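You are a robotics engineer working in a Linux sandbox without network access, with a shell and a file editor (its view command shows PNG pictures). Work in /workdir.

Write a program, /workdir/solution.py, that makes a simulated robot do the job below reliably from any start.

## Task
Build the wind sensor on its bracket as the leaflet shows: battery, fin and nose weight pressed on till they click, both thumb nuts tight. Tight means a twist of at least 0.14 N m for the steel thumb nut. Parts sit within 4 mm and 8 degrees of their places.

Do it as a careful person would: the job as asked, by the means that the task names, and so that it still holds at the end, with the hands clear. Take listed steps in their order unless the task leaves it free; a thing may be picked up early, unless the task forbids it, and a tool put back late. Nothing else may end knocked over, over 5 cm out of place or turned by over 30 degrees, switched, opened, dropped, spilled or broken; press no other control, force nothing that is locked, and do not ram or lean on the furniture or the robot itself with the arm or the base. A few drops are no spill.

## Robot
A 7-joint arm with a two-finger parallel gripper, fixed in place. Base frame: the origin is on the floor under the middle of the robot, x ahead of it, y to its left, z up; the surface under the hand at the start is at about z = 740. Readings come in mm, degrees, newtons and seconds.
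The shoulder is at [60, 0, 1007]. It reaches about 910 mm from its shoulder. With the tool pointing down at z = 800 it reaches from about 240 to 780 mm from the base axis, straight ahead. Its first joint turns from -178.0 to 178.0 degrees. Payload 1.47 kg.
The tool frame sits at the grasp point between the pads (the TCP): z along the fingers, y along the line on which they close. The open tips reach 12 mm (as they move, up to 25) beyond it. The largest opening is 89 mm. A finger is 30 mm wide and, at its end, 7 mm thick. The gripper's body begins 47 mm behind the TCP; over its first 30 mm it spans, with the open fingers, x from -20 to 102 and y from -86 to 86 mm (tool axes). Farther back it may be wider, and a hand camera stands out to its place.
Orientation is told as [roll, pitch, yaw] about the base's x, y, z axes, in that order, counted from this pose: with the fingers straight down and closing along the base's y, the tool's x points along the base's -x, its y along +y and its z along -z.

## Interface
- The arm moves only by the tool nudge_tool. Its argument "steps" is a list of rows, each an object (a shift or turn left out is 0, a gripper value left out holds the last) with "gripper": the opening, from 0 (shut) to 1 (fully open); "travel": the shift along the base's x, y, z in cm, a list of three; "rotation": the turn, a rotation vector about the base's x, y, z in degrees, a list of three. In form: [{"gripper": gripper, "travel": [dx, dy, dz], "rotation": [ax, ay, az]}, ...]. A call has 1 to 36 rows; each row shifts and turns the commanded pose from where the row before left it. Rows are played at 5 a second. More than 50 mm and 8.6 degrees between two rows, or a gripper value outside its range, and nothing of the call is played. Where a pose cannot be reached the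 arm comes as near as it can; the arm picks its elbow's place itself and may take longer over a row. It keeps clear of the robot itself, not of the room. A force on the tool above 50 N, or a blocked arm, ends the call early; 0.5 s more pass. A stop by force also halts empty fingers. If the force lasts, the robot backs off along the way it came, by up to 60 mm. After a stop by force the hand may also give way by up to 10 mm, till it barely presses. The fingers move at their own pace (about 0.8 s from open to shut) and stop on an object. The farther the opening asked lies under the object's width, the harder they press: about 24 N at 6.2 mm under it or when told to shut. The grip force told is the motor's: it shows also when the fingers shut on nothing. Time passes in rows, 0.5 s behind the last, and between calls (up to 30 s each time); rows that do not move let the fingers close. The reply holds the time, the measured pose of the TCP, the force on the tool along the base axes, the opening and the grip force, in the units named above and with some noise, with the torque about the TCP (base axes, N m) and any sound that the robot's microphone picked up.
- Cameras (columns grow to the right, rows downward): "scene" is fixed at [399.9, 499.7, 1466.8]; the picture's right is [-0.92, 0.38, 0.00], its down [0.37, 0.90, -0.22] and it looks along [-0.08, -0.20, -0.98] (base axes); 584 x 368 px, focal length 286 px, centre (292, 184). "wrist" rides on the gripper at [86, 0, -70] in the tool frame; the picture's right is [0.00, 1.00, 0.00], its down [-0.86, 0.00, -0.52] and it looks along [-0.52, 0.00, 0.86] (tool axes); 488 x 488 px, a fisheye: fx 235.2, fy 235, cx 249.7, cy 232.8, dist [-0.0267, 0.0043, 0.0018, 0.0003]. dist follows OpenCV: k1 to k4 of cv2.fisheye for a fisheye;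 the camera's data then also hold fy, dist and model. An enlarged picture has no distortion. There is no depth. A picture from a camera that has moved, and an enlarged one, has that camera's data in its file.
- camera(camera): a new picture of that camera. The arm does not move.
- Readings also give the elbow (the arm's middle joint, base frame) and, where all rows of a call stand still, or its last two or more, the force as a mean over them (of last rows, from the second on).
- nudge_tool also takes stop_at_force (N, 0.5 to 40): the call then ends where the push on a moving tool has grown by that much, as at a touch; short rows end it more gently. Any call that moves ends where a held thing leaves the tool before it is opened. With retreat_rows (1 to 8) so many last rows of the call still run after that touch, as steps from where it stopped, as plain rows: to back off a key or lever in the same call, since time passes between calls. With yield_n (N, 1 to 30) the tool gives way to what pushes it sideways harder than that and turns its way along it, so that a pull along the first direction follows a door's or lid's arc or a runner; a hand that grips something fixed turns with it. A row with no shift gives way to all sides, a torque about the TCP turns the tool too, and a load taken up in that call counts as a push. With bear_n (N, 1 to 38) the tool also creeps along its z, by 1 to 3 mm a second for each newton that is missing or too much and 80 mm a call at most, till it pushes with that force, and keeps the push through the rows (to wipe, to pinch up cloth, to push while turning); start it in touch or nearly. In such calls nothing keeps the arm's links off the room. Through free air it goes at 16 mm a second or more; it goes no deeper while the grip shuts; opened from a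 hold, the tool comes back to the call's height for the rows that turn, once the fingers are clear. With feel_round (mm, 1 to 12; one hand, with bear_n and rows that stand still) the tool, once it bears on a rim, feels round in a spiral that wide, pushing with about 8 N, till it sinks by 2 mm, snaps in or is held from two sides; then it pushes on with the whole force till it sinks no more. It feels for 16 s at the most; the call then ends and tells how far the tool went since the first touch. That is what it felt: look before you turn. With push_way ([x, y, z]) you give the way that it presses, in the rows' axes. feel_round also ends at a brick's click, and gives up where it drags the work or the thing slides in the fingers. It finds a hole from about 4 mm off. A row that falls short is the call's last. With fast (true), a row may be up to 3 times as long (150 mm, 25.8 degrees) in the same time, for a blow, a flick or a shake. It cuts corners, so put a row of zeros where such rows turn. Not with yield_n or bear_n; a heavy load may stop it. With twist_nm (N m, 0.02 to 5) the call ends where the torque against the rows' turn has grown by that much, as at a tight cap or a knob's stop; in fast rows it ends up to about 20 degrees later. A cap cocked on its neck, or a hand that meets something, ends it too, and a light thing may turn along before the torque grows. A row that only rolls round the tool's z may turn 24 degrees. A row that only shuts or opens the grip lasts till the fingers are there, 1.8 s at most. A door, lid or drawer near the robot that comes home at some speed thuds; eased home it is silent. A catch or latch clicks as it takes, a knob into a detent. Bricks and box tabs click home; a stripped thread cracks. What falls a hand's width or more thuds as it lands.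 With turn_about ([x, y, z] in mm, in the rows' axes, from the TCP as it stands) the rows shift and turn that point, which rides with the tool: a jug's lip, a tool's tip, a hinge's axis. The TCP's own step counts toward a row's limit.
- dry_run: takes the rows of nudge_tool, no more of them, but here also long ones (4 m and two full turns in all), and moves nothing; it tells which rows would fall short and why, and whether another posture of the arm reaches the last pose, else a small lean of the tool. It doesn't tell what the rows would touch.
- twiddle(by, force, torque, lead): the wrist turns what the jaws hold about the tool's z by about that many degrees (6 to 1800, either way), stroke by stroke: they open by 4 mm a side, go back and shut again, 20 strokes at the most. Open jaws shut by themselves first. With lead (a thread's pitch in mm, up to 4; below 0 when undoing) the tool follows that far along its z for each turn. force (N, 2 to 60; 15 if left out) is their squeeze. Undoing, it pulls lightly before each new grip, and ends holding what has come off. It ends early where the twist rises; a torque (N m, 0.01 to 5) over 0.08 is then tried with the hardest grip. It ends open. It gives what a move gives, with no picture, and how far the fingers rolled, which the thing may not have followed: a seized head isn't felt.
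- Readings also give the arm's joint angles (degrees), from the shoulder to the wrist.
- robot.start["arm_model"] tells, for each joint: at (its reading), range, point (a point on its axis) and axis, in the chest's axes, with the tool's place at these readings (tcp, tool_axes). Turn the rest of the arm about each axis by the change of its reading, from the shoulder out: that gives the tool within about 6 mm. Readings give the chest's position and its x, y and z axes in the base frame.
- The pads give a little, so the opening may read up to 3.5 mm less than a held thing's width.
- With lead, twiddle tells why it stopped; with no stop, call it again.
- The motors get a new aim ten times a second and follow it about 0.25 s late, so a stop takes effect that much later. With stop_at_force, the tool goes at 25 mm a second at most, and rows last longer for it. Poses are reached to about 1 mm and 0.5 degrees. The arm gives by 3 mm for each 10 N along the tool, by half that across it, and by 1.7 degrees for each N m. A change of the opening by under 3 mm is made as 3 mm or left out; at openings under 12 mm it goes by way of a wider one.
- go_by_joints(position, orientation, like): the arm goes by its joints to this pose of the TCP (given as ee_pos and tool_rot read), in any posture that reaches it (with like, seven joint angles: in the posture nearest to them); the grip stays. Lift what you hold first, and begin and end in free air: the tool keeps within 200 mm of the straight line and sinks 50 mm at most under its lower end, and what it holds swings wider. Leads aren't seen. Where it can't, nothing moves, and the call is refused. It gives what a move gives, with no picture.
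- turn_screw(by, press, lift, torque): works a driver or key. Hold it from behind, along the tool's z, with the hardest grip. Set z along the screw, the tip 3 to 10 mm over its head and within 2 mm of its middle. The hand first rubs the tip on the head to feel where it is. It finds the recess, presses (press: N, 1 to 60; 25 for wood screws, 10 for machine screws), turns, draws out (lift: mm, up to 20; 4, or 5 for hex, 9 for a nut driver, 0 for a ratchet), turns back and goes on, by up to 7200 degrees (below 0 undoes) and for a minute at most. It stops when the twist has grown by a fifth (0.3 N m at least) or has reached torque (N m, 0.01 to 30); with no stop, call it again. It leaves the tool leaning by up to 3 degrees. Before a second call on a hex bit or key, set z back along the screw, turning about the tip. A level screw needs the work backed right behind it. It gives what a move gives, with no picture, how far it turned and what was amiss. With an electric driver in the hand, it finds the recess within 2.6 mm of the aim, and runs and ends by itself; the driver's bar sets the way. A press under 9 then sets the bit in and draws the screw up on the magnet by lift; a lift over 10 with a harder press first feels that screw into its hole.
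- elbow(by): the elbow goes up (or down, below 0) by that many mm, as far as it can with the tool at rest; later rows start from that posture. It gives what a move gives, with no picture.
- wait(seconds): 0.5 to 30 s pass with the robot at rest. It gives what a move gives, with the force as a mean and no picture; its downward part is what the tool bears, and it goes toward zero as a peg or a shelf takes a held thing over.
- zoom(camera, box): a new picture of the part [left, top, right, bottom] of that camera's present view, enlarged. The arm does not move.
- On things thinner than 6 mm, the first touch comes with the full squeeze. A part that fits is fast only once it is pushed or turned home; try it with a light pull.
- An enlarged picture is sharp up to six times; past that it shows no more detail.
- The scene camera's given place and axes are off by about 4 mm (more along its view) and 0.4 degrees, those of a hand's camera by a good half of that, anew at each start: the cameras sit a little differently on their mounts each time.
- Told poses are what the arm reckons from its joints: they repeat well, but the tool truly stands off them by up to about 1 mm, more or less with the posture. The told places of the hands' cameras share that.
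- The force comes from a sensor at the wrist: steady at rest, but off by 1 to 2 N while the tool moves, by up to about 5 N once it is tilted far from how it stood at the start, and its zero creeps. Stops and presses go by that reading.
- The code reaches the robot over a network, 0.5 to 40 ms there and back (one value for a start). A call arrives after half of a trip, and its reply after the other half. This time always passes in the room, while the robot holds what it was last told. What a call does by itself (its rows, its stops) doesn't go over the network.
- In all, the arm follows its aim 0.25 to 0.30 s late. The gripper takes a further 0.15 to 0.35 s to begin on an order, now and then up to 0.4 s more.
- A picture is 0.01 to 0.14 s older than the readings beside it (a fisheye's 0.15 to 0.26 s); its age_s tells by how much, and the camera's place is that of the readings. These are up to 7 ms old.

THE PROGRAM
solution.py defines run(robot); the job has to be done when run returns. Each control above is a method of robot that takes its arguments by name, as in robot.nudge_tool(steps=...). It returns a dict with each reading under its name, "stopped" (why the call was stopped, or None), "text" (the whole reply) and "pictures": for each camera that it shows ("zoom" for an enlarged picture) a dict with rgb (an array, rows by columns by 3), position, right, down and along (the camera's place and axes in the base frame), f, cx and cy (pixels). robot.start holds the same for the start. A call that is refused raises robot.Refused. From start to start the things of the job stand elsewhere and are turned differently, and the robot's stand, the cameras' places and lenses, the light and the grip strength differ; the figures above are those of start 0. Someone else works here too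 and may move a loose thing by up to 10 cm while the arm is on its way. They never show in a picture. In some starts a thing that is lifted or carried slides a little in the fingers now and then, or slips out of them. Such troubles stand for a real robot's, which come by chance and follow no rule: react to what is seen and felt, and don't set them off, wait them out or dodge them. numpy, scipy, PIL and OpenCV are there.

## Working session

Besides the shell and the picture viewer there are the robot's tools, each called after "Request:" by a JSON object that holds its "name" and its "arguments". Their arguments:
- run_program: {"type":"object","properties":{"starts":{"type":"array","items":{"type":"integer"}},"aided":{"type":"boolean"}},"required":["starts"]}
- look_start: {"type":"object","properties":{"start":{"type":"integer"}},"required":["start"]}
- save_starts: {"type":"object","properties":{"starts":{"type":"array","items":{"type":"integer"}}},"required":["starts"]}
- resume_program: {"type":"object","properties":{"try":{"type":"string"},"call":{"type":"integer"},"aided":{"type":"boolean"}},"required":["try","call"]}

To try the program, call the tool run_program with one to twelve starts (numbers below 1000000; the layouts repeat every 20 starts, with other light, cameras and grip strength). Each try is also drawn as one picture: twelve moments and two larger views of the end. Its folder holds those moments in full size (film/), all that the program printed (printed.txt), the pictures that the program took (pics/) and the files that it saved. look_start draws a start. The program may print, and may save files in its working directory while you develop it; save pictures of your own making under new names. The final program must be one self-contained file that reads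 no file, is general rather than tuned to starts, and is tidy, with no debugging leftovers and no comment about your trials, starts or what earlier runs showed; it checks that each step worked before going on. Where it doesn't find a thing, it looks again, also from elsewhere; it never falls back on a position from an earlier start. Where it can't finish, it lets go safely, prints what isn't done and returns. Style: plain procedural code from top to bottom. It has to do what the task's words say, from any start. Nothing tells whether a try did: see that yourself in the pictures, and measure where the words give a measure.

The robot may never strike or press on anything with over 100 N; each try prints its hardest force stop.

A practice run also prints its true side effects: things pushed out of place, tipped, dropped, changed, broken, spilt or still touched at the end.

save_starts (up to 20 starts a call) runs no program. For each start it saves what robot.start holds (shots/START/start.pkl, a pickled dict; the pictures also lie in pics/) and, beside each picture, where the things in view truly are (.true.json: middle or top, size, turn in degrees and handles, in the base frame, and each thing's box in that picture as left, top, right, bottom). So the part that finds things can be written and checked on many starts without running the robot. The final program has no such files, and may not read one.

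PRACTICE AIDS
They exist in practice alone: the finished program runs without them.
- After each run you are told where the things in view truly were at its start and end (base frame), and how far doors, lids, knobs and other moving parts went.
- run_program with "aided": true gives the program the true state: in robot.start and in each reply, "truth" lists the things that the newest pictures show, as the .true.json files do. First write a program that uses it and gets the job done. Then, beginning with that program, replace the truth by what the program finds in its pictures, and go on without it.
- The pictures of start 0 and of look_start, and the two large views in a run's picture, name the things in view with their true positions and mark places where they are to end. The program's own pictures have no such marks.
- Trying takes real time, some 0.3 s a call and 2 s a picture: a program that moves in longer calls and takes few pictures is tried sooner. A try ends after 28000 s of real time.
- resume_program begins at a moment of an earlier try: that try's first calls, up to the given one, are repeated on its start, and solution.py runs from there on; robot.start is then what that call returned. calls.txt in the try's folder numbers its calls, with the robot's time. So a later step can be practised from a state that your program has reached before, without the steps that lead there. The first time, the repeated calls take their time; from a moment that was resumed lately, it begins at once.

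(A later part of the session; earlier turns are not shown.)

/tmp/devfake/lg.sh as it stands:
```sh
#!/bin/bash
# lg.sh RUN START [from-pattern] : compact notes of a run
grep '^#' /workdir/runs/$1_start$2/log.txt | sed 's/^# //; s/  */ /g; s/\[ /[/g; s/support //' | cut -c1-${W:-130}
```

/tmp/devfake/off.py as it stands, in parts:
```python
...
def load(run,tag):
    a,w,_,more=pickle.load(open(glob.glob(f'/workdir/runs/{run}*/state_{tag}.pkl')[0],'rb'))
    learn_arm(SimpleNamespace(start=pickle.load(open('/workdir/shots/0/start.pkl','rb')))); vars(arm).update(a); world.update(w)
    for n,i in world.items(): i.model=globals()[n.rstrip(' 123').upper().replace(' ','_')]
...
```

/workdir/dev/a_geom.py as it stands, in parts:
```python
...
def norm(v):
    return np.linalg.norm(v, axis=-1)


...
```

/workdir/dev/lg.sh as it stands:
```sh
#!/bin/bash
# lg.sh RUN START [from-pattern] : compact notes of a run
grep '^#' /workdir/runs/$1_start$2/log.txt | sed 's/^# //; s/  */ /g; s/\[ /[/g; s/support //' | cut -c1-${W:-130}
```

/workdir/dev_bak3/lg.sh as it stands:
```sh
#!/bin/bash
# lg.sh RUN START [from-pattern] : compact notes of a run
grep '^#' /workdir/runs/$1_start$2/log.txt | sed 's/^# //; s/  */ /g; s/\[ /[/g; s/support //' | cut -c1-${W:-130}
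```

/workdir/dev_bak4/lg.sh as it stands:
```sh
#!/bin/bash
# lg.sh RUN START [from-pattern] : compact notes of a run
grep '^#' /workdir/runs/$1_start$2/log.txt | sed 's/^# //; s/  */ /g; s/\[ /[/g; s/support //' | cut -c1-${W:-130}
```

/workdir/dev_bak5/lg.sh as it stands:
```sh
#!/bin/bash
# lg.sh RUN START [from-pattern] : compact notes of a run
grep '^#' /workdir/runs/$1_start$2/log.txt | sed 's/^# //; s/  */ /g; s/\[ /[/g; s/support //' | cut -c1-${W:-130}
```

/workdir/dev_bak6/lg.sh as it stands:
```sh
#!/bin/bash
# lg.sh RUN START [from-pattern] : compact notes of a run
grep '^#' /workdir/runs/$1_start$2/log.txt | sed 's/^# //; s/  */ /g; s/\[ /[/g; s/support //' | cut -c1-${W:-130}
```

```bash
cd /workdir/dev; cat f_find.py
```

```text
from e_hand import *
# ---------------------------------------------------------------- finding things

CELL, SPAN = 2.0, 560
# Ranges of lightness, warmth and redness, as logarithms of ratios to the table's colour.
SHADES = {"grey": [(-1.0, 9), (-0.8, -0.11), (-9, 9)], "black": [(-9, -0.8), (-0.6, 0.15), (-9, 9)],
          "white": [(-0.55, 9), (-0.35, -0.08), (-9, 9)], "blue": [(-9, 9), (-9, -0.45), (-9, 9)],
          "brass": [(-9, 9), (0.2, 9), (-9, -0.12)], "wood": [(-9, 9), (0.2, 9), (-0.3, 0.3)],
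          "red": [(-9, 9), (0.3, 9), (0.25, 9)]}
KINDS = {"bracket": (BRACKET, "grey black"), "cup stand": (CUP_STAND, "wood"),
         "fin stand": (FIN_STAND, "wood"), "fin": (FIN, "red"), "vane": (VANE, "grey"), "hub": (HUB, "grey"), "cup": (CUP, "black"),
         "battery": (BATTERY, "blue"), "nose": (NOSE, "brass"), "nut": (NUT, "white"), "bearing": (BEARING, "grey blue")}
STANDS = ["cup stand", "fin stand"]
STANCES = [(490, 350, 15), (620, 280, 25), (330, 280, 20), (720, 230, 25)]
# What could be taken for a part of vivid colour; for the others it is anything but the fin and the nose.
LOOK_ALIKES = {"fin": ["leaflet"], "battery": ["leaflet", "bearing"], "nose": ["leaflet", "bracket"] + STANDS}
PALE_BODY = [(31, y, z) for y in range(-15, 16, 3) for z in (-54, -57, -60)]
table = SimpleNamespace(tone=None, gain=None, spots=[])
chance = np.random.default_rng(0)


def largest_part(mask):
    labels, count = ndimage.label(mask)
    return labels == np.bincount(labels.ravel(), minlength=2)[1:].argmax() + 1


def tone_of(rgb):
    """Lightness, warmth and redness."""
    return np.log(cv2.GaussianBlur(rgb, (0, 0), 0.7) + 8) @ np.array([[1 / 3, 1, 1], [1 / 3, 0, -2], [1 / 3, -1, 1]])


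def shade_of(rgb):
    """The tone against the table's, made up for how much the camera washes colours out."""
    return (tone_of(rgb) - table.tone) * [1, table.gain, table.gain]


def table_map(view):
    """Lays a wide view flat on the table: its colours, where the top is bare and where something lies on it."""
    eye, steps = view.pose[:3, 3], np.arange(-SPAN, SPAN, CELL)
    grid = np.stack(np.meshgrid(eye[0] + steps, eye[1] + steps, TABLE), -1)[:, :, 0]
    pixels = project(view, grid)
    shown = ndimage.binary_erosion(seen(view, grid.reshape(-1, 3)).reshape(grid.shape[:2])
                                   & (norm(pixels - view.middle) < 1.1 * view.f), iterations=3)
    rgb = sample(view.rgb, pixels)
    tone = tone_of(rgb)
    light = tone[..., 0]
    smooth = ndimage.maximum_filter(light, 7) - ndimage.minimum_filter(light, 7) < 0.16
    neutral = np.median(sample(tone_of(view.rgb), project(view, apply(view.tool, PALE_BODY))), 0)
    plain = largest_part(shown & smooth & (tone[..., 1] > neutral[1] + 0.04) & (light > np.percentile(light, 90) - 0.6))
    if plain.sum() * CELL ** 2 < 30000:
        return None
    table.tone = np.median(tone[plain], 0)
    table.gain = np.clip(0.2 / (table.tone[1] - neutral[1]), 1, 2)
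    tone = shade_of(rgb)
    like = (norm(tone[..., 1:]) < 0.12) & (abs(tone[..., 0] + 0.1) < 0.42)
    bare = largest_part(ndimage.binary_opening(shown & like))
    top = cv2.fillConvexPoly(np.zeros(bare.shape, np.uint8), cv2.convexHull(cv2.findNonZero(bare.astype(np.uint8))), 1)
    return SimpleNamespace(eye=eye, grid=grid, tone=tone, shown=shown, bare=bare, top=ndimage.binary_erosion(top, iterations=3))


def cells_of(chart, points):
    """Where points show on a table map, as its columns and rows."""
    ray = points - chart.eye
    return (ray[..., :2] * ((TABLE - chart.eye[2]) / ray[..., 2:].clip(max=-20)) + SPAN) / CELL


def outlines(placed_solids, to_pixels, shape):
    """A mask of the pixels that these solids, each list of them with its pose, hide in some picture."""
    mask = np.zeros(shape, np.uint8)
    for solids, T in placed_solids:
        for solid in solids:
            pixels = to_pixels(apply(T, skin([solid], norm(solid.hi - solid.lo) / 6))).clip(-5000, 5000)
            cv2.fillConvexPoly(mask, cv2.convexHull(np.round(pixels).astype(np.int32)), 1)
    return mask > 0


def covered(chart, placed_solids, margin=4.0):
    """The cells of a table map that these solids hide."""
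    return ndimage.distance_transform_edt(~outlines(placed_solids, lambda points: cells_of(chart, points), chart.bare.shape)) * CELL <= margin


def likeness(tone, kind):
    """How well each pixel has one of the shades of a kind of thing, from 0 to 1."""
    ranges = np.array([SHADES[shade] for shade in KINDS[kind][1].split()])[:, None, None]
    inside_by = np.minimum(tone - ranges[..., 0], ranges[..., 1] - tone) / [0.4, 0.12, 0.15]
    return (inside_by.min(-1).max(0) + 0.5).clip(0, 1)


def best_spots(chart, probes, spots, yaws):
    """For each yaw, the best of the spots for a thing whose probes, pairs of points and a map, should all score high."""
    found = []
    for yaw in yaws:
        score = 1
        for points, values in probes:
            cells = cells_of(chart, spots[:, None] + apply(turn(z=yaw), points))
            cells = np.round(cells).astype(int).clip(0, len(values) - 1)
            score = score * values[cells[..., 1], cells[..., 0]].mean(1)
        found.append((score.max(), upright(spots[score.argmax()], yaw)))
    return sorted(found, key=lambda pair: -pair[0])


def leaflet_pose(chart):
    """The leaflet is light along its foot and sides, and has bare table next to them."""
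    foot = shift(*BOARD[:3, 3] * [1, 1, 0])
    probes = []
    for k, values in ((9, 1.0 * (chart.shown & ~chart.bare & (chart.tone[..., 0] > -0.4) & (chart.tone[..., 1] < 0))), (-9, 1.0 * chart.bare)):
        for edge in ([line((-200, k, 0), (200, k, 0), 20)], [line((x, 10, 0), (x, 70, 0), 6) for x in (k - 210, 210 - k)]):
            probes.append((apply(inverse(foot) @ BOARD, np.vstack(edge)[:, :3]), cv2.GaussianBlur(values, (0, 0), 3.5)))
    border = ndimage.maximum_filter(probes[0][1], 9) * ndimage.maximum_filter(chart.bare, 9) > 0.3
    if not border[::3, ::3].any():
        return 0.0, None
    _, T = best_spots(chart, probes, chart.grid[::3, ::3][border[::3, ::3]], azimuth(chart.eye) - 90 + np.arange(-80, 81, 2))[0]
    score, T = best_spots(chart, probes, chart.grid[norm(chart.grid - T[:3, 3]) < 25], yaw_of(T) + np.arange(-3, 3.1, 0.5))[0]
    return score, T @ inverse(foot)


def yaws_of(model, rest):
    """The yaws to try for a thing that rests like this: the longer it is, the closer together."""
    size = np.ptp(apply(rest, model.skin)[:, :2], axis=0).max()
    return np.arange(0, max(model.symmetry if lean_of(rest) < 1 else 360, 1), np.clip(round(400 / size), 2, 10))


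def coarse_poses(chart, model, values):
    """Scores and poses, best first, in which a thing would cover cells with high values."""
    rest = model.rests[0]
    points = apply(rest, model.skin)
    middle = np.r_[np.median(points[:, :2], 0), 0]
    probes = [(chance.permutation(points)[:90] - middle, values)]
    size = np.ptp(points[:, :2], axis=0).max()
    stride = 1 + int(size / 100)
    cells = chart.grid[::stride, ::stride][ndimage.maximum_filter(values, 9)[::stride, ::stride] > 0.3]
    height, under_eye = chart.eye[2] - TABLE, np.r_[chart.eye[:2], TABLE]
    spots = cells + (under_eye - cells) * np.median(points[:, 2]) / height
    spots = spots[norm(spots - under_eye) < 1.15 * height]
    if not len(spots):
        return []
    around = np.mgrid[-1:1:40j, -1:1:40j, :1].reshape(3, -1).T * (size * 0.7 + 25) + np.median(points, 0)
    gap = cdist(around[:, :2], points[:, :2]).min(1)
    probes.append((around[abs(gap - 18) < 6][::3] - middle, 1 - 0.6 * values))
    return [(score, T @ shift(*-middle) @ rest) for score, T in best_spots(chart, probes, spots, yaws_of(model, rest))]


def poses_in_stand(chart):
    """Scores and poses, best first, of the fin either way round in its stand."""
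    if "fin stand" not in world:
        return []
    stand = world["fin stand"].pose
    probes = [(apply(FIN.rests[0], FIN.skin[::5]), likeness(chart.tone, "fin") * chart.shown)]
    return [(score, T @ FIN.rests[0]) for score, T in best_spots(chart, probes, stand[None, :3, 3], yaw_of(stand) + np.array([0, 180]))]


def wide_look(T):
    """Goes to T and maps the table from there; None where it can't. Notes where the top has room to spare."""
    try:
        travel(T)
    except Trouble:
        return None
    come_to_rest()
    reply = arm.robot.camera(camera="wrist")
    view = hand_view(reply["pictures"]["wrist"])
    keep_view(view, reply, "wrist")  # DBG
    chart = table_map(view)
    if chart:
        roomy = ndimage.distance_transform_edt(chart.bare) * CELL > 30
        table.spots.extend(chart.grid[::10, ::10][roomy[::10, ::10]])
    return chart


def overlook(bearing, reach=490, height=350, lean=15):
    """A tool pose high over the table, on this bearing from the shoulder."""
    bearing = np.clip(bearing, 8 - SWING, SWING - 8)
    point = apply(upright(arm.shoulder * [1, 1, 0], bearing), [reach, 0, TABLE + height])
    return tool_pose(point, bearing + 180, lean, bearing)


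def overlooks(bearing):
    """Tool poses from which to look over the table about this bearing, the most promising first."""
    ways = sorted(itertools.product((0, -32, 32, -64, 64), STANCES), key=lambda way: STANCES.index(way[1]) + abs(way[0]) / 30)
    return [overlook(bearing + by + chance.uniform(-6, 6), *stance) for by, stance in ways if abs(bearing + by) < SWING + 16]


def pick_out(kind, chart, free):
    """Tries the likeliest place for a thing in an enlarged picture; gives the best fit there, or None."""
    model = KINDS[kind][0]
    values = cv2.GaussianBlur(likeness(chart.tone, kind) * free, (0, 0), 1.2)
    poses = poses_in_stand(chart) if kind == "fin" else coarse_poses(chart, model, values)
    if not poses or poses[0][0] < 0.25:
        return None
    (top, best), middle = poses[0], model.skin.mean(0)
    guesses = [T for score, T in poses if score > 0.75 * top and norm(apply(T, middle) - apply(best, middle)) < 30]
    view = snap(apply(best, model.skin), 12)
    spread = {"bracket": (2, 2, 3, 0.5, 0.5, 2), "cup": LOOSE}.get(kind, STANDING)
    found = search(model, guesses[:72], [view], spread, 10, others_than(), about=level_frame(model, model.rests[0]))
    say('pick_out', kind, view.n, 1, '%.2f %.2f' % (top, found.support), found.count, len(guesses), found.pose[:3, 3], found.pose[2, :3])  # DBG
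    return found


def survey(chart, names):
    """Looks on a table map for those of these things whose places aren't known."""
    unknown = chart.top & chart.shown & ~covered(chart, others_than())
    for kind in KINDS:
        free, misses = unknown.copy(), 0
        while misses < 3 and (name := next((n for n in names if kind_of(n) == kind and n not in world), None)):
            found = pick_out(kind, chart, free)
            if found is None:
                break
            hides = covered(chart, [(KINDS[kind][0].solids, found.pose)])
            free &= ~hides
            if found.support > (0.55 if kind in ["bracket"] + STANDS else 0.65) and found.count > 20:
                world[name] = SimpleNamespace(model=KINDS[kind][0], pose=found.pose, base=None, support=found.support)
                unknown &= ~hides
            else:
                misses += 1


def find(names, bearing):
    """Looks for the missing ones of these things from one place after another; tells whether all were found."""
    for T in overlooks(bearing):
        if any(name not in world for name in names) and (chart := wide_look(T)):
            survey(chart, names)
    return all(name in world for name in names)


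def look_alikes(kind):
    """The solids of the known things whose colour could be taken for that of a kind of part."""
    is_alike = lambda other: other in LOOK_ALIKES[kind] if kind in LOOK_ALIKES else other not in ("fin", "nose")
    return others_than(*(name for name in world if not is_alike(kind_of(name))))


def patches(chart, kind):
    """The places of the patches that nothing known accounts for; first those with most of a part's colour."""
    coloured = (likeness(chart.tone, kind) > 0.5) & ~covered(chart, look_alikes(kind))
    strange = ~chart.bare & ~covered(chart, others_than(), 10)
    mask = ndimage.binary_opening((coloured | strange) & chart.top & chart.shown)
    labels, count = ndimage.label(ndimage.binary_dilation(mask, iterations=4))
    areas = sorted((mask & (labels == i + 1) for i in range(count)), key=lambda area: -(area * (0.1 + coloured)).sum())
    spots = [chart.grid[area].mean(0) for area in areas if 70 < area.sum() * CELL ** 2 < 9000]
    spots = [spot + (chart.eye - spot) * 12 / (chart.eye[2] - TABLE) for spot in spots]
    return [spot for spot in spots if norm((spot - chart.eye)[:2]) < 1.15 * (chart.eye[2] - TABLE)]


def colour_map(view, kind):
    """How well each pixel has a part's colour; it is left open where something known may hide the part or mimic it."""
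    ahead = lambda placed: [(solids, T) for solids, T in placed if (T[:3, 3] - view.pose[:3, 3]) @ view.pose[:3, 2] > 20]
    mimics, hides = (outlines(placed, lambda points: project(view, points), view.rgb.shape[:2])
                     for placed in (ahead(look_alikes(kind)) + view.blockers, ahead(others_than())))
    mimics = ndimage.binary_dilation(mimics, iterations=3)
    return np.where(mimics, 0.4, np.maximum(likeness(shade_of(view.rgb), kind), 0.4 * hides)).astype(np.float32)


def blot(values, middle, radius):
    """Some pixels of the patch of high values that has most of itself near a middle, counted from there."""
    mask = ndimage.binary_opening(values > 0.7, iterations=2)
    labels = ndimage.label(ndimage.binary_dilation(mask, iterations=8))[0][mask]
    pixels = np.argwhere(mask)[:, ::-1] - middle
    if not len(pixels):
        return np.zeros((1, 2))
    best = np.bincount(labels, np.exp(-(2 * norm(pixels) / radius) ** 2)).argmax()
    return chance.choice(pixels[labels == best], 32)


def tumbled(kind, spot, views):
    """Poses of any sort near a spot in which a part would lie on its colour, and on all of it, in the views; best first."""
    model, maps = KINDS[kind][0], [colour_map(view, kind) for view in views]
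    middle = model.skin.mean(0)
    points = chance.permutation(model.skin)[:90] - middle
    size = norm(points).max()
    scales = [view.f / norm(spot - view.pose[:3, 3]) for view in views]
    blots = [blot(values, project(view, spot), (size + 15) * scale) / scale for view, values, scale in zip(views, maps, scales)]

    def scores(rotations, places, blur):
        cloud = (rotations.as_matrix() @ points.T).transpose(0, 2, 1) + places[:, None]
        total = -(TABLE - 1 - cloud[..., 2].min(1)).clip(min=0) / 6
        for view, values, scale, b in zip(views, maps, scales, blots):
            pixels = project(view, cloud)
            a, b = np.float32((pixels - project(view, spot)) / scale), np.float32(b)
            gaps = ((a * a).sum(-1)[..., None] - 2 * a @ b.T).min(1) + (b * b).sum(1)
            total += sample(cv2.GaussianBlur(values, (0, 0), blur * scale), pixels).mean((1, 2))
            total += (1 / (1 + gaps / (4 + blur) ** 2)).mean(1)
        return total

    rotations = Rotation.random(6000, random_state=chance)
    places = spot + chance.normal(size=(6000, 3)) * (4 + size / 5)
    places[:, 2] = TABLE - (rotations.as_matrix()[:, 2] @ points.T).min(1) + chance.exponential(6, 6000)
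    kept = np.argsort(-scores(rotations, places, 4))[:120]
    for step in np.geomspace(7, 0.5, 18):
        each = np.repeat(kept, 20)
        jolts = chance.normal(size=(len(each), 6)) * step * (np.arange(len(each)) % 20 > 0)[:, None]
        rotations, places = Rotation.from_rotvec(jolts[:, 3:] / size) * rotations[each], places[each] + jolts[:, :3] / 2
        score = scores(rotations, places, 0.5 + step / 3)
        kept = 20 * np.arange(120) + score.reshape(120, 20).argmax(1)
    return [shift(*places[i]) @ turn(*rotations[i].as_rotvec(degrees=True)) @ shift(*-middle) for i in kept[np.argsort(-score[kept])]]


def is_convincing(kind, found, views, *ignored):
    """Whether a fit rests on enough of a part, well supported; and a battery, a plain box, has to be blue."""
    model = KINDS[kind][0]
    if found.support < 0.72 or found.count < 0.35 * sum(len(visible_edges(model, found.pose, view)) for view in views):
        return False
    points = apply(found.pose, model.skin)
    tones = [sample(shade_of(view.rgb), project(view, points[seen(view, points, others_than(*ignored))])) for view in views]
    return kind != "battery" or likeness(np.vstack(tones)[None], kind).mean() > 0.3


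def identify(kind, spot, views):
    """The pose of a part that lies near a spot in whatever way; None where the views don't show one."""
    model, guesses, others = KINDS[kind][0], tumbled(kind, spot, views), others_than()
    middle = model.skin.mean(0)
    fits = [fit(model, T, views, LOOSE, 3, others, about=shift(*middle)) for T in distinct(model, guesses, 14)]
    for rest in model.rests:
        centred = shift(*-apply(rest, middle) * [1, 1, 0]) @ rest
        level = [upright((*place[:2], TABLE), yaw) @ centred for place in (apply(guesses[0], middle), spot) for yaw in yaws_of(model, rest)]
        fits.append(search(model, level, views, LOOSE if model is CUP else STANDING, 10, others, about=level_frame(model, rest)))
        fits[-1].support += 0.03
    say('identify', kind, views[0].n, spot, ' '.join('%.2f' % f.support for f in fits))  # DBG
    found = next((f for f in sorted(fits, key=lambda f: -f.support) if is_convincing(kind, f, views)), None)
    found and say('identified', '%.2f' % found.support, found.count, found.pose[:3, 3], found.pose[2, :3])  # DBG
    return found and right_way_up(model, found.pose, views)
```

```bash
cd /workdir/dev; cat e_hand.py
```

```text
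from d_arm import *
# ---------------------------------------------------------------- measuring things

STANDING = (2, 2, 0.7, 0, 0, 4)
LOOSE = (3, 3, 3, 4, 4, 4)
HELD = (1.5, 1.5, 1.5, 4, 4, 4)
EDGE_ON = (0.3, 0.5, 0.5, 0.5, 0.5, 0.5)
SEEN, CLEARLY_SEEN = 0.6, 0.88


def kind_of(name):
    return name.rstrip(" 123")


def riders_of(base):
    """The parts that turn with the hub or the vane."""
    return [name for name, item in world.items() if item.base == base != "bracket"]


def others_than(*names):
    return [(item.model.solids, item.pose) for name, item in world.items() if name not in names]


def in_sight(points, T, *names):
    """The share of these points, on the named things, that nothing hides from the camera of a tool at T."""
    arm.lens.pose = T @ CAMERA
    near = [(solids, pose) for solids, pose in others_than(arm.held, *names) if norm(pose[:3, 3] - points[0]) < 330]
    return seen(arm.lens, points, near).mean()


def body_of(name):
    """Some points all over a thing."""
    item = world[name]
    return apply(item.pose, item.model.skin[::1 + len(item.model.skin) // 30])


def put(name, pose):
    """Notes where a thing is now, with what rides on it."""
    for rider in riders_of(name):
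        world[rider].pose = pose @ inverse(world[name].pose) @ world[rider].pose
    world[name].pose = pose


def carry_along():
    if arm.held:
        put(arm.held, arm.pose @ arm.in_hand)


def picture_of(name, margin=6.0):
    come_to_rest()
    carry_along()
    item = world[name]
    return snap(apply(item.pose, item.model.skin), margin)


def pivoted(T, frame, axis, angles):
    """The poses that T takes when it is turned by these angles about an axis of a frame."""
    return [frame @ turn(**{axis: angle}) @ inverse(frame) @ T for angle in angles]


def turns(frame, axis, angles):
    return pivoted(np.eye(4), frame, axis, angles)


def rest_of(model, T):
    """Of the ways in which a thing can rest, the number of the one nearest to a pose."""
    return int(np.argmax([rest[2, :3] @ T[2, :3] for rest in model.rests]))


def has_fallen(name):
    return rest_of(world[name].model, world[name].pose) > 0


def level_frame(model, rest):
    """The frame in the middle of a model that is level when it rests like this."""
    return shift(*model.skin.mean(0)) @ turn(*-rotvec(rest))


def measure(name, views, spread, turnings=([np.eye(4)],), reach=8.0, enough=CLEARLY_SEEN, ways=np.eye(3)[:2], fewest=0, **options):
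    """Fits a thing to views; tells whether it was seen. While the fit is poor, searches through one turning after the other.

    A turning is a list of moves to try on the thing, in its own axes.
    """
    item, firm = world[name], [rider for rider in riders_of(name) if rider != "fin"]
    others = others_than(name, *firm)
    riders = [(world[rider].model, inverse(item.pose) @ world[rider].pose) for rider in firm]
    model = SimpleNamespace(**{**vars(item.model), "riders": riders})
    best = fit(model, item.pose, views, spread, 3.0, others, **options)
    for moves in turnings:
        if best.support < enough:
            guesses = [start @ move for start in (best.pose, item.pose) for move in moves]
            found = search(model, guesses, views, spread, reach, others, ways, **options)
            best = found if (found.support - best.support) * found.count > 6 else best
    say('measure', name, views[0].n, offset(item.pose, best.pose), 'support %.2f' % best.support, best.count)  # DBG
    was_seen = best.support > SEEN and best.count >= fewest
    if was_seen:
        put(name, best.pose)
    return was_seen


def label_side(T, view):
    """Which end of a battery at T has the lettering: 1 for its top, -1 for its bottom, 0 if the view doesn't tell."""
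    for side, z in ((1, 32), (-1, 0)):
        points = apply(T, np.mgrid[-13:13:27j, -4:4:9j, z:z + 1].reshape(3, -1).T)
        if side * T[:3, 2] @ unit(view.pose[:3, 3] - points[0]) > 0.25 and seen(view, points).mean() > 0.9:
            blue, white = np.percentile(sample(view.rgb, project(view, points))[:, 0] + 8, (30, 92))
            return side if white > 1.45 * blue else -side
    return 0


def right_way_up(model, T, views):
    return T @ shift(z=32) @ HEAD if model is BATTERY and sum(label_side(T, view) for view in views) < 0 else T


def measure_on_table(name, views):
    """Measures a loose part, which may have been turned a little, or turned end for end; tells whether it was seen."""
    item = world[name]
    level = level_frame(item.model, item.model.rests[rest_of(item.model, item.pose)])
    spread = STANDING if lean_of(item.pose @ level) < 0.01 and item.model is not CUP else LOOSE
    turnings = [turns(level, "z", range(-12, 13, 3)), [turn(z=180)], turns(level, "z", range(0, 360, 6))]
    was_seen = measure(name, views, spread, turnings, about=level)
    item.pose = right_way_up(item.model, item.pose, views)
    return was_seen


def find_in_hand():
    """Finds how the held part sits between the fingers now; tells whether it was seen."""
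    item, views = world[arm.held], [picture_of(arm.held)]
    pads = inverse(item.pose) @ arm.pose @ shift(z=tip_of(arm.opening) - 5)
    turnings = [turns(pads, "y", range(-30, 31, 3))]
    if item.model is CUP:
        turnings += [turns(shift(*BOWL.centre), axis, range(-24, 25, 3)) for axis in "yxzy"]
    if item.model is VANE:
        turnings += [turns(np.eye(4), "z", np.arange(-21, 22, 1.5)), turns(pads, "y", np.arange(-21, 22, 1.5))]
        views.append(snap(apply(item.pose, BOSS)))
    spread, enough = (EDGE_ON, SEEN) if item.model is FIN and arm.width < 10 else (HELD, CLEARLY_SEEN)
    was_seen = arm.opening > arm.width / 2 and measure(arm.held, views, spread, turnings, 8, enough, arm.pose[:3, [0, 2]].T, about=pads,
                                                       squeezed=views[0].tool if item.model is CUP else None)
    arm.in_hand = inverse(arm.pose) @ item.pose
    return was_seen


def measure_in_hand():
    if not find_in_hand():
        raise Trouble(f"the {arm.held} isn't seen in the hand")


def measure_base(base, focus=None, any_way=False):
    """Measures the bracket, or the hub or the vane with what rides on it, from where the hand is."""
    item, middle = world[base], shift(z=14)
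    views = [] if focus is None else [snap(apply(item.pose, focus), 6)]
    if base == "bracket":
        return measure(base, views, (2, 2, 0.5, 0, 0, 0), reach=4, enough=0.75)
    fine, length = (1, 128) if base == "vane" else (3, 28)
    turnings = [[turn(z=yaw) @ nod for yaw in range(-span, span + 1, fine) for nod in turns(middle, "y", nods)]
                for span, nods in [(3, range(-6, 7, 2)), (30, (-3, 0, 3))] + any_way * [(180, [0])]]
    whole = snap(item.pose[:3, 3], length + 14) if any_way else picture_of(base, 14)
    from_above = unit(whole.pose[:3, 3] - item.pose[:3, 3])[2] > 0.4
    return measure(base, [whole] + views, (0.8, 0.8, 0.6, 1, 1.5, 3 if from_above else 0.3), turnings[:3 * from_above], 1.25, 0.75,
                   fewest=100 * (base == "vane"), about=middle, axle=apply(world["bracket"].pose, AXLES[base]))


# ---------------------------------------------------------------- taking and leaving

def set_grip(opening):
    return play([arm.aim], opening)


def feel_to(T, force, step=2.0):
    """Goes straight toward T until it pushes with this force; gives the distance that is left."""
    play(between(arm.aim, T, step, 2), stop_at_force=force)
    return norm(arm.pose[:3, 3] - T[:3, 3])


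def bear_down(force, rows=8, at=None, **options):
    """Pushes down with a force. The arm gives sideways under it, so the tool may be brought back to a pose."""
    return play([arm.aim if at is None else at] * rows, bear_n=float(np.clip(force + arm.idle_force[2], 1, 38)),
                push_way=[0, 0, -1], **options)


def hover(name, grip):
    set_grip(grip.opening)
    travel(world[name].pose @ grip.tool @ shift(z=-40))


def take_hold(name, grip):
    """From just over a thing, goes down to it and shuts the fingers on it."""
    goal = world[name].pose @ grip.tool
    go_straight(goal @ shift(z=-28))
    if feel_to(goal, 6, 4) > 3:
        go_straight(goal @ shift(z=-40), 10)
        raise Trouble(f"the fingers met something on the way to the {name}")
    if arm.reply["stopped"]:
        go_straight(shift(z=1) @ arm.aim)
    arm.width = grip.width
    set_grip(0)
    if not max(2, grip.width - 5) < arm.opening < grip.width + 3 + 0.5 * abs(grip.askew):
        let_go()
        raise Trouble(f"the fingers missed the {name}")


def start_carrying(name, grip):
    arm.held, arm.in_hand = name, inverse(arm.pose) @ world[name].pose @ grip.tool @ inverse(grip.shut)


def let_go():
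    carry_along()
    set_grip(max(arm.width, arm.opening) + 10)
    arm.held = arm.width = None
    feel_to(arm.aim @ shift(z=-40), 15, 8)
```

```bash
cd /workdir/dev; cat d_arm.py
```

```text
from c_fit import *
# ---------------------------------------------------------------- the arm

FULL_OPENING = 88.8
SWING = 115.0  # the first joint stays short of the mast behind the shoulder
MAST = np.array([-105.0, 168.0])
POINTING_DOWN = turn(y=180)
ROLLS = np.arange(-170.0, 171.0, 4.0)
DETOURS = [([], 0, 0), ([0.5], 10, 112), ([0.5], -5, 112), ([0.25, 0.75], 0, 112), ([0, 0.5, 1], -12, 108)]
CAMERA = shift(85.7, 0, -70) @ turn(y=-31.15) @ turn(z=90)

arm = SimpleNamespace(robot=None, pose=None, joints=None, opening=FULL_OPENING, reply=None, mount=np.eye(4),
                      held=None, in_hand=None, width=None, clicks=0, at_rest=False, idle_force=np.zeros(3))
world = {}


class Trouble(Exception):
    """A step went wrong in a way that another try may put right."""


def note(reply):
    arm.reply, arm.joints, arm.opening = reply, np.array(reply["joint angles"], float), reply["width"]
    arm.clicks += any(word in str(reply.get("heard")) for word in ("snap", "click"))
    arm.pose, arm.at_rest = shift(*reply["ee_pos"]), False
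    arm.pose[:3, :3] = Rotation.from_euler("xyz", reply["tool_rot"], degrees=True).as_matrix() @ POINTING_DOWN[:3, :3]
    return reply


def learn_arm(robot):
    """Reads the arm's links from its model, as they stand with all joints at zero."""
    arm.robot = robot
    note(robot.start)
    model, chest = robot.start["arm_model"], shift(*robot.start["chest position"])
    chest[:3, :3] = np.array(robot.start["chest axes"]).T
    arm.zero, arm.limits = np.array(model["at"]), np.array(model["range"]).T
    arm.limits[:, 0] = arm.limits[:, 0].clip(-SWING, SWING)
    arm.points, arm.axes = apply(chest, model["point"]), unit(np.array(model["axis"]) @ chest[:3, :3].T)
    arm.start = arm.aim = arm.pose
    arm.shoulder = arm.points[0]
    T, points, axes = forward(np.zeros(7))
    arm.upper, arm.fore = points[3] - points[1], points[5] - points[3]
    unrolled = Rotation.from_rotvec(-ROLLS[:, None] * UP, degrees=True)
    arm.wrist, arm.hinge = unrolled.apply(apply(inverse(T), points[5])), unrolled.apply(axes[5] @ T[:3, :3])
    arm.lens = make_view(robot.start["pictures"]["wrist"])


def forward(joints):
    """The tool's pose, and a point and the axis of each joint."""
    turns = Rotation.from_rotvec(arm.axes * (joints - arm.zero)[:, None], degrees=True).as_matrix()
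    T, points, axes = np.eye(4), np.zeros((7, 3)), np.zeros((7, 3))
    for i in range(7):
        points[i], axes[i] = apply(T, arm.points[i]), T[:3, :3] @ arm.axes[i]
        T[:3, :3] = T[:3, :3] @ turns[i]
        T[:3, 3] = points[i] - T[:3, :3] @ arm.points[i]
    return T @ arm.start, points, axes


def postures(T, stretch=0.996):
    """The joint angles, with the elbow upright and the wrist bent, that give this pose; the least twisted come first.

    Each roll of the last joint puts the wrist somewhere; it counts where the wrist's hinge
    then stands square to the forearm.
    """
    wrist, hinge = apply(T, arm.wrist) - arm.shoulder, arm.hinge @ T[:3, :3].T
    a, b, c = norm(arm.upper), norm(arm.fore), norm(wrist)
    if c.min() > stretch * (a + b):
        return []
    swing, slope = np.arctan2(wrist[:, 1], wrist[:, 0]), np.arctan2(norm(wrist[:, :2]), wrist[:, 2])
    upper = slope - np.arccos(((a * a + c * c - b * b) / (2 * a * c)).clip(-1, 1)) - np.arctan2(*arm.upper[::2])
    fore = slope + np.arccos(((b * b + c * c - a * a) / (2 * b * c)).clip(-1, 1)) - np.arctan2(*arm.fore[::2])
    along = np.c_[np.sin(fore) * np.cos(swing), np.sin(fore) * np.sin(swing), np.cos(fore)]
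    side = np.c_[-np.sin(swing), np.cos(swing), 0 * swing]
    twist = np.arctan2((np.cross(side, hinge) * along).sum(1), (side * hinge).sum(1))
    bend = np.arctan2((np.cross(along, T[:3, 2]) * hinge).sum(1), along @ T[:3, 2])
    table = np.c_[np.degrees(np.c_[swing, upper, 0 * swing, fore - upper, twist, bend]), ROLLS]
    miss, found = (along * hinge).sum(1), []
    for i in np.flatnonzero((miss[:-1] > 0) != (miss[1:] > 0)):
        share = miss[i] / (miss[i] - miss[i + 1])
        joints = wrap(table[i] + share * wrap(table[i + 1] - table[i]))
        within = (joints > arm.limits[0] + 4).all() and (joints < arm.limits[1] - 4).all() and abs(joints[5]) > 12
        if within and c[i] + share * (c[i + 1] - c[i]) < stretch * (a + b):
            found.append(joints)
    return sorted(found, key=twistedness)


def twistedness(joints):
    return abs(joints[4]) / 90 + max(0, 22 - joints[5]) / 6 + (joints[6] / 130) ** 4


def azimuth(point):
    return heading(np.asarray(point) - arm.shoulder)


def reach_of(point):
    return norm((np.asarray(point) - arm.shoulder)[:2])


def tool_pose(point, yaw, lean=0.0, toward=0.0):
    """The tool at a point with its camera on the side away from yaw, its tip leaning toward a heading."""
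    axis = np.array([np.sin(np.radians(toward)), -np.cos(np.radians(toward)), 0])
    return shift(*point) @ turn(*axis * lean) @ turn(z=yaw) @ POINTING_DOWN


def obstacles(*ignored):
    points = [apply(item.pose, item.model.skin) for name, item in world.items() if name not in ignored + (arm.held,)]
    return np.vstack(points + [np.zeros((1, 3))])


@functools.cache
def hand_corners(opening):
    return np.array([corner for s in hand_solids(opening) for corner in itertools.product(*zip(s.lo, s.hi))])


def hand_height(T, opening):
    """How far the hand's lowest point is over the table."""
    return (hand_corners(opening) @ T[2, :3]).min() + T[2, 3] - TABLE


def clearance(T, joints, opening, points, load=None):
    """The least distance from the hand, the wrist and a load to the points and the table, whose height is well known."""
    solids = hand_solids(opening)
    local = apply(inverse(T), points)
    near = local[(abs(local - [25, 0, -80]) < [110, 110, 130]).all(1)]
    near[:, 1] = abs(near[:, 1])
    gaps = [25.0, -depth_in([s for s in solids if s.hi[1] > 0], near).max(initial=-25), 3 * hand_height(T, opening)]
    if load:
        model = world[load].model
        local = apply(inverse(arm.in_hand), local)
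        gaps.append(-depth_in(model.solids, local[norm(local) < norm(model.skin).max() + 25]).max(initial=-25))
        gaps.append(lowest(model, T @ arm.in_hand) - TABLE)
    _, at, _ = forward(joints)
    flange = apply(T, [0, 0, -200])
    centres = np.array([flange, (flange + at[5]) / 2] + [at[5] + share * (at[3] - at[5]) for share in (0, 0.25, 0.5)])
    return min(*gaps, cdist(centres, points).min() - 58, centres[:, 2].min() - TABLE - 58, norm(at[3, :2] - MAST) - 100)


def rows_through(poses, opening=None):
    rows, last = [], arm.aim
    for T in poses:
        rows.append({"travel": ((T[:3, 3] - last[:3, 3]) / 10).tolist(),
                     "rotation": rotvec(T[:3, :3] @ last[:3, :3].T).tolist()})
        if opening is not None:
            rows[-1]["gripper"] = float(np.clip(opening / FULL_OPENING, 0, 1))
        last = T
    return rows


def between(A, B, step=25.0, swing=6.0):
    """Poses along the straight way from A to B."""
    v = offset(A, B)
    n = int(np.ceil(max(norm(v[:3]) / step, norm(v[3:]) / swing, 1e-3)))
    return [nudged(A, v * k / n) for k in range(1, n + 1)]


def play(poses, opening=None, **options):
    """Moves through the poses. Rows add to the commanded pose, which is never far from the measured one."""
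    rows = rows_through(poses, opening)
    for first in range(0, len(rows), 36):
        reply = note(arm.robot.nudge_tool(steps=rows[first:first + 36], **options))
        if reply["stopped"]:
            break
    lag = offset(arm.pose, poses[-1]).reshape(2, 3) * (not reply["stopped"] and "bear_n" not in options)
    arm.aim = nudged(arm.pose, (unit(lag) * np.minimum(norm(lag), [0.6, 0.4])[:, None]).ravel())
    return reply


def come_to_rest():
    """Pictures lag behind the readings, so the arm has to stand still before one is taken."""
    if not arm.at_rest:
        arm.idle_force = note(arm.robot.wait(seconds=0.6))["wrist_force"]
        arm.at_rest = True


def go_straight(T, step=25.0):
    if stopped := play(between(arm.aim, T, step))["stopped"]:
        raise Trouble(f"stopped on the way ({stopped})")


def keeps_clear(way, points, room, ends):
    """Whether a way, as pairs of a pose and joint angles, has this much room; near the ends it may be tighter."""
    for T, joints in way or []:
        wanted = min([room] + [gap - 1 + 0.1 * max(0, norm(T[:3, 3] - end) - 30) for end, gap in ends])
        if clearance(T, joints, arm.opening, points, arm.held) < wanted:
            return False
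    return bool(way)


def way_through(A, joints, poses):
    """The way from A through these poses; None where the arm can't follow it smoothly."""
    way = [(A, joints)]
    for T in poses:
        joints = min(postures(T, 0.999), key=lambda other: abs(other - way[-1][1]).max(), default=None)
        if joints is None or abs(joints - way[-1][1]).max() > (25 if way[1:] else 45):
            return None
        way.append((T, joints))
    return way


def straight_way(A, joints, B):
    return way_through(A, joints, between(A, B, 12, 4))


def joint_way(a, b):
    """The way of a move by the joints; None where the robot wouldn't take it as it is."""
    share = np.linspace(0, 1, int(abs((b - a) / [1.5, 1.5, 2, 1.5, 3, 3, 6]).max()) + 2)
    way = [(forward(joints)[0], joints) for joints in a + share[:, None] * (b - a)]
    path = np.array([T[:3, 3] for T, _ in way])
    chord = path[0] + share[:, None] * (path[-1] - path[0])
    return way if norm(path - chord).max() < 170 and path[:, 2].min() > min(path[0, 2], path[-1, 2]) - 40 else None


def exits(T, joints, is_clear):
    """Ways from a pose up into more room, each higher than the last, as legs that go straight or by the joints."""
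    sideways = [apply(turn(z=azimuth(T[:3, 3]) + angle), [1, 0, 0]) for angle in (180, 135, -135, 90, -90, 45, -45, 0)]
    directions = [UP, -T[:3, 2]] + [UP + slant * side for slant in (0.35, 0.9) for side in sideways]
    found = [("straight", [(T, joints)])]
    for lift in (50, 110, 190):
        rise = np.clip(860 + lift - T[2, 3], 0, lift)
        legs = itertools.chain(
            (("straight", straight_way(T, joints, shift(*rise * way) @ T)) for way in directions),
            (("joints", joint_way(joints, joints + rise / 12 * np.array([aside, -1 - bend / 2, 0, bend, 0, 0, 0])))
             for bend, aside in itertools.product((0, 1, 2), (0, -0.5, 0.5))))
        found += itertools.islice((leg for leg in legs if is_clear(leg[1])), int(rise > 5))
    return found


def ways_to(T, points, room):
    """Clear ways from here to T, simplest first, as lists of legs."""
    v, goals = offset(arm.pose, T), postures(T, 0.999)
    gaps = [clearance(T, goal, arm.opening, points, arm.held) for goal in goals]
    ends = [(arm.pose[:3, 3], clearance(arm.pose, arm.joints, arm.opening, points, arm.held)),
            (T[:3, 3], max(gaps + [0.0]))]
    is_clear = lambda way: keeps_clear(way, points, room, ends)
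    if norm(v[:3]) < 130 and norm(v[3:]) < 30 and is_clear(straight_way(arm.pose, arm.joints, T)):
        yield [("straight", straight_way(arm.pose, arm.joints, T))]
    outs = exits(arm.pose, arm.joints, is_clear)
    for goal in (goal for goal, gap in zip(goals, gaps) if gap > ends[1][1] - 1):
        pairs = sorted(itertools.product(outs, exits(T, goal, is_clear)), key=lambda pair: len(pair[0][1] + pair[1][1]))
        for detour, (out, (kind, back)) in itertools.product(DETOURS, pairs):
            stops = stops_between(out[1][-1][1], back[-1][1], *detour)
            legs = [joint_way(*pair) for pair in zip(stops, stops[1:])]
            if all(legs) and all(map(is_clear, legs)):
                yield [out] + [("joints", leg) for leg in legs] + [(kind, back[::-1])]


def stops_between(a, b, shares, upper, elbow):
    """Postures from a to b; those in between have the hand drawn in and held high."""
    stops = [a + share * (b - a) for share in shares]
    for stop in stops:
        stop[1:4] = upper, 0, elbow
        stop[5] = np.clip(stop[5], -25, 25) if abs(b[4] - a[4]) > 60 else stop[5]
    return [a, *stops, b]


def follow(kind, way, halvings=2):
    """Goes along one leg. What the robot refuses to take by its joints is taken in halves, or felt along row by row."""
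    T, joints = way[-1]
    if abs(offset(way[0][0], T)).max() < 0.01:
        return
    if kind == "straight":
        return go_straight(T)
    angles = Rotation.from_matrix((T @ inverse(POINTING_DOWN))[:3, :3]).as_euler("xyz", degrees=True)
    try:
        reply = note(arm.robot.go_by_joints(position=T[:3, 3].tolist(), orientation=angles.tolist(), like=joints.tolist()))
        arm.aim = arm.pose if reply["stopped"] else T
    except arm.robot.Refused:
        if halvings and len(way) > 6:
            half = max(range(len(way) // 3, 2 * len(way) // 3 + 1), key=lambda i: abs(way[i][1][5]))
            follow(kind, way[:half + 1], halvings - 1)
            return follow(kind, way[half:], halvings - 1)
        reply = play([pose for (A, _), (B, _) in zip(way, way[1:]) for pose in between(A, B)], stop_at_force=15)
    if reply["stopped"]:
        raise Trouble(f"stopped on the way ({reply['stopped']})")


def travel(T):
    """Goes to T through free air."""
    points = obstacles()
    legs = next((legs for room in (16, 5, 1.5) for legs in ways_to(T, points, room)), None)
    if legs is None:
        raise Trouble("no free way for the hand")
    for kind, way in legs:
        follow(kind, way)
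    if norm(arm.pose[:3, 3] - T[:3, 3]) > 5:
        raise Trouble("the arm falls short")


# ---------------------------------------------------------------- looking

def hand_view(picture):
    """A view from the hand camera, tied to the tool's pose and corrected for how the camera sits."""
    view = make_view(picture)
    view.tool = view.pose @ inverse(CAMERA)
    view.tool[:3, 3] = arm.pose[:3, 3]
    view.told = view.tool @ CAMERA
    view.pose = view.told @ arm.mount
    view.blockers = [(fingers(arm.opening), view.tool)]
    return view


def fingers(opening):
    """The solids of the hand that show in its camera."""
    return hand_solids(opening)[5:]


def snap(points, margin=8.0):
    """An enlarged picture from the hand camera that takes in these points."""
    come_to_rest()
    arm.lens.pose = arm.pose @ CAMERA
    points = np.atleast_2d(points)
    pixels = project(arm.lens, points)
    half = np.ptp(pixels, axis=0).max() / 2 + margin * arm.lens.f / norm(points - arm.lens.pose[:3, 3]).min()
    half = np.clip(half, 28, 150)
    middle = np.clip((pixels.min(0) + pixels.max(0)) / 2, half + 10, 478 - half)
    reply = arm.robot.zoom(camera="wrist", box=[int(round(v)) for v in np.r_[middle - half, middle + half]])
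    view = hand_view(reply["pictures"]["zoom"])
    keep_view(view, reply)  # DBG
    return view


def looking_at(point, yaw, distance, lean=0.0, toward=0.0, slant=22.0):
    """The tool pose that has the point at this distance from the camera, slant degrees off the tool's z."""
    T = tool_pose(point, yaw, lean, toward)
    sight = np.array([-np.sin(np.radians(slant)), 0, np.cos(np.radians(slant))])
    return T @ shift(*-(CAMERA[:3, 3] + distance * sight))
```

```bash
cd /workdir/dev; cat > t30.py <<'E'
import glob,re,pickle,numpy as np
N={'cup':'wind cup','nut':'steel thumb nut','nose':'nose weight','fin':'tail fin','vane':'vane arm','hub':'rotor hub','bearing':'bearing','battery':'sensor battery'}
res={}
for d in sorted(glob.glob('/workdir/runs/04[0-9]_start*')):
    L=[l for l in open(d+'/log.txt') if l.startswith('# identif')]
    for a,b in zip(L,L[1:]+['']):
        if a.startswith('# identify') and b.startswith('# identified'):
            k,n=a.split()[2],int(a.split()[3]); s,c=float(b.split()[2]),int(b.split()[3]); p=np.array(re.findall(r'\[(.*?)\]',b)[0].split(),float)
            try: T=[t for i in range(3) for t in pickle.load(open(d+'/view%03d.pkl'%(n+i),'rb'))['truth'] or [] if t['name']==N[k]]
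            except Exception: continue
            dist=min([np.linalg.norm(np.array(t['centre'])[:2]-p[:2]) for t in T]+[999])
            res.setdefault(k,[]).append((s,c,round(dist),d[-12:].replace('_start','/'),n))
for k,v in res.items():
    print(k,len(v)); print('  ',' '.join('%.2f%s'%(s,'' if dist<{'fin':45,'cup':45,'vane':45}.get(k,18) else '(BAD %s %d)'%(d,n)) for s,c,dist,d,n in sorted(v)))
E
python3 t30.py; W=170 ./lg.sh 045 108 | grep -n -E 'CHAOS|TROUBLE|review|sits vane|measure vane|measure bracket' | sed -n 1,60p | tail -32
```

```text
bearing 9
   0.96 1.01 1.01 1.01 1.02 1.02 1.02 1.02 1.03
fin 11
   0.74 0.76 0.76 0.77 0.77 0.77 0.78 0.82 0.83 0.86 0.89
battery 5
   0.87 0.90 0.91 0.93 0.97
vane 6
   0.76 0.76 0.77 0.77 0.80 0.80
nut 8
   0.78(BAD 045/140 174) 1.00 1.00 1.01 1.01 1.02 1.02 1.03
cup 15
   0.80 0.83 0.85 0.87 0.88 0.89 0.90 0.90 0.92 0.92 0.92 0.94(BAD 045/114 57) 0.94 0.94 0.95
nose 10
   0.76(BAD 045/140 224) 0.86 0.98 0.98 0.99 1.00 1.00 1.01 1.01 1.03
hub 7
   0.91 0.91 0.91 0.91 0.92 0.92 0.92
168:review vane 198 [1.49 3.48 1.15 8.91 0.6 -0.69] 0.39884374
185:TROUBLE not to be seen: vane
186:measure bracket 269 [-0.13 -0.12 -0.11 0. 0. -0. ] 0.86 163
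187:measure vane 270 [0.31 -0.86 -0.41 -3.07 1.58 151.37] 0.88 427
188:measure bracket 272 [-0.09 0.05 -0.21 0. 0. -0. ] 0.99 178
189:measure vane 273 [0.46 -0.38 -0.18 -0.5 -0.42 0.1 ] 0.80 440
190:review vane 271 [-0.84 0.12 0.47 0.43 2.53 -0.51] 0.8074759
191:sits vane [0.68 -0.5 0.47] 2.571204254197703
192:measure vane 275 [0.07 0.26 -0.46 0.3 0.07 -0.05] 0.88 421
193:measure vane 276 [-0.04 -0.02 0.01 -0.53 -0.69 -0.02] 0.88 472
194:measure vane 278 [0.11 0.17 0.11 0.76 0.13 0.12] 0.87 471
195:measure bracket 280 [0.14 -0.01 0.09 0. 0. -0. ] 0.98 234
196:measure vane 281 [-0.08 -0.05 -0.24 -0.68 -0.09 -0.14] 0.87 473
198:measure vane 283 [-0.63 0.36 -0.14 0.6 2.51 -0.26] 0.87 420
199:sits vane [0.38 -0.62 -0.14] 2.582853727700791
205:measure bracket 287 [-0.21 0.05 -0.02 0. 0. -0. ] 0.95 18
218:measure bracket 293 [0.16 0.13 0.1 0. 0. -0. ] 0.94 140
231:measure vane 300 [0.03 -0.06 -0.12 -0.25 -0.4 -0.18] 0.81 365
234:measure vane 303 [1.16 -0.44 0.41 -0.34 -4.28 1.19] 0.87 477
240:measure vane 305 [-0.04 -0.08 0.29 0.59 -0.05 -0.1 ] 0.93 284
241:measure vane 306 [0.37 -0.09 -0.12 -1.34 0.27 0.11] 0.92 293
244:CHAOS fin now height 86
245:TROUBLE chaos
257:measure vane 318 [-0.09 0.88 -0.09 0.8 0.11 0.14] 0.88 576
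263:measure vane 321 [-0.88 -0.1 -0.1 0.18 2.38 -0.02] 0.80 358
265:measure vane 324 [0. -0.26 -0.07 -0.08 -0.47 0.34] 0.78 396
271:review cup 2 327 [0.29 0.07 -0.57 0.15 5.12 -0.13] 0.96442086
275:review cup 1 331 [0.29 -0.04 -1.86 -2.32 5.16 0.8 ] 0.97982115
279:review cup 3 335 [-0.1 0.62 -0.55 -0.23 4.05 2.44] 0.94027746
282:measure vane 339 [0.05 -0.13 -0.08 0.05 0.17 0.1 ] 0.93 282
284:measure vane 340 [-0.5 -0.19 0.29 -1.06 0.58 0.04] 0.93 251
285:measure vane 341 [-0.26 -0.53 -0.17 1.44 -0.59 0.26] 0.85 256
```

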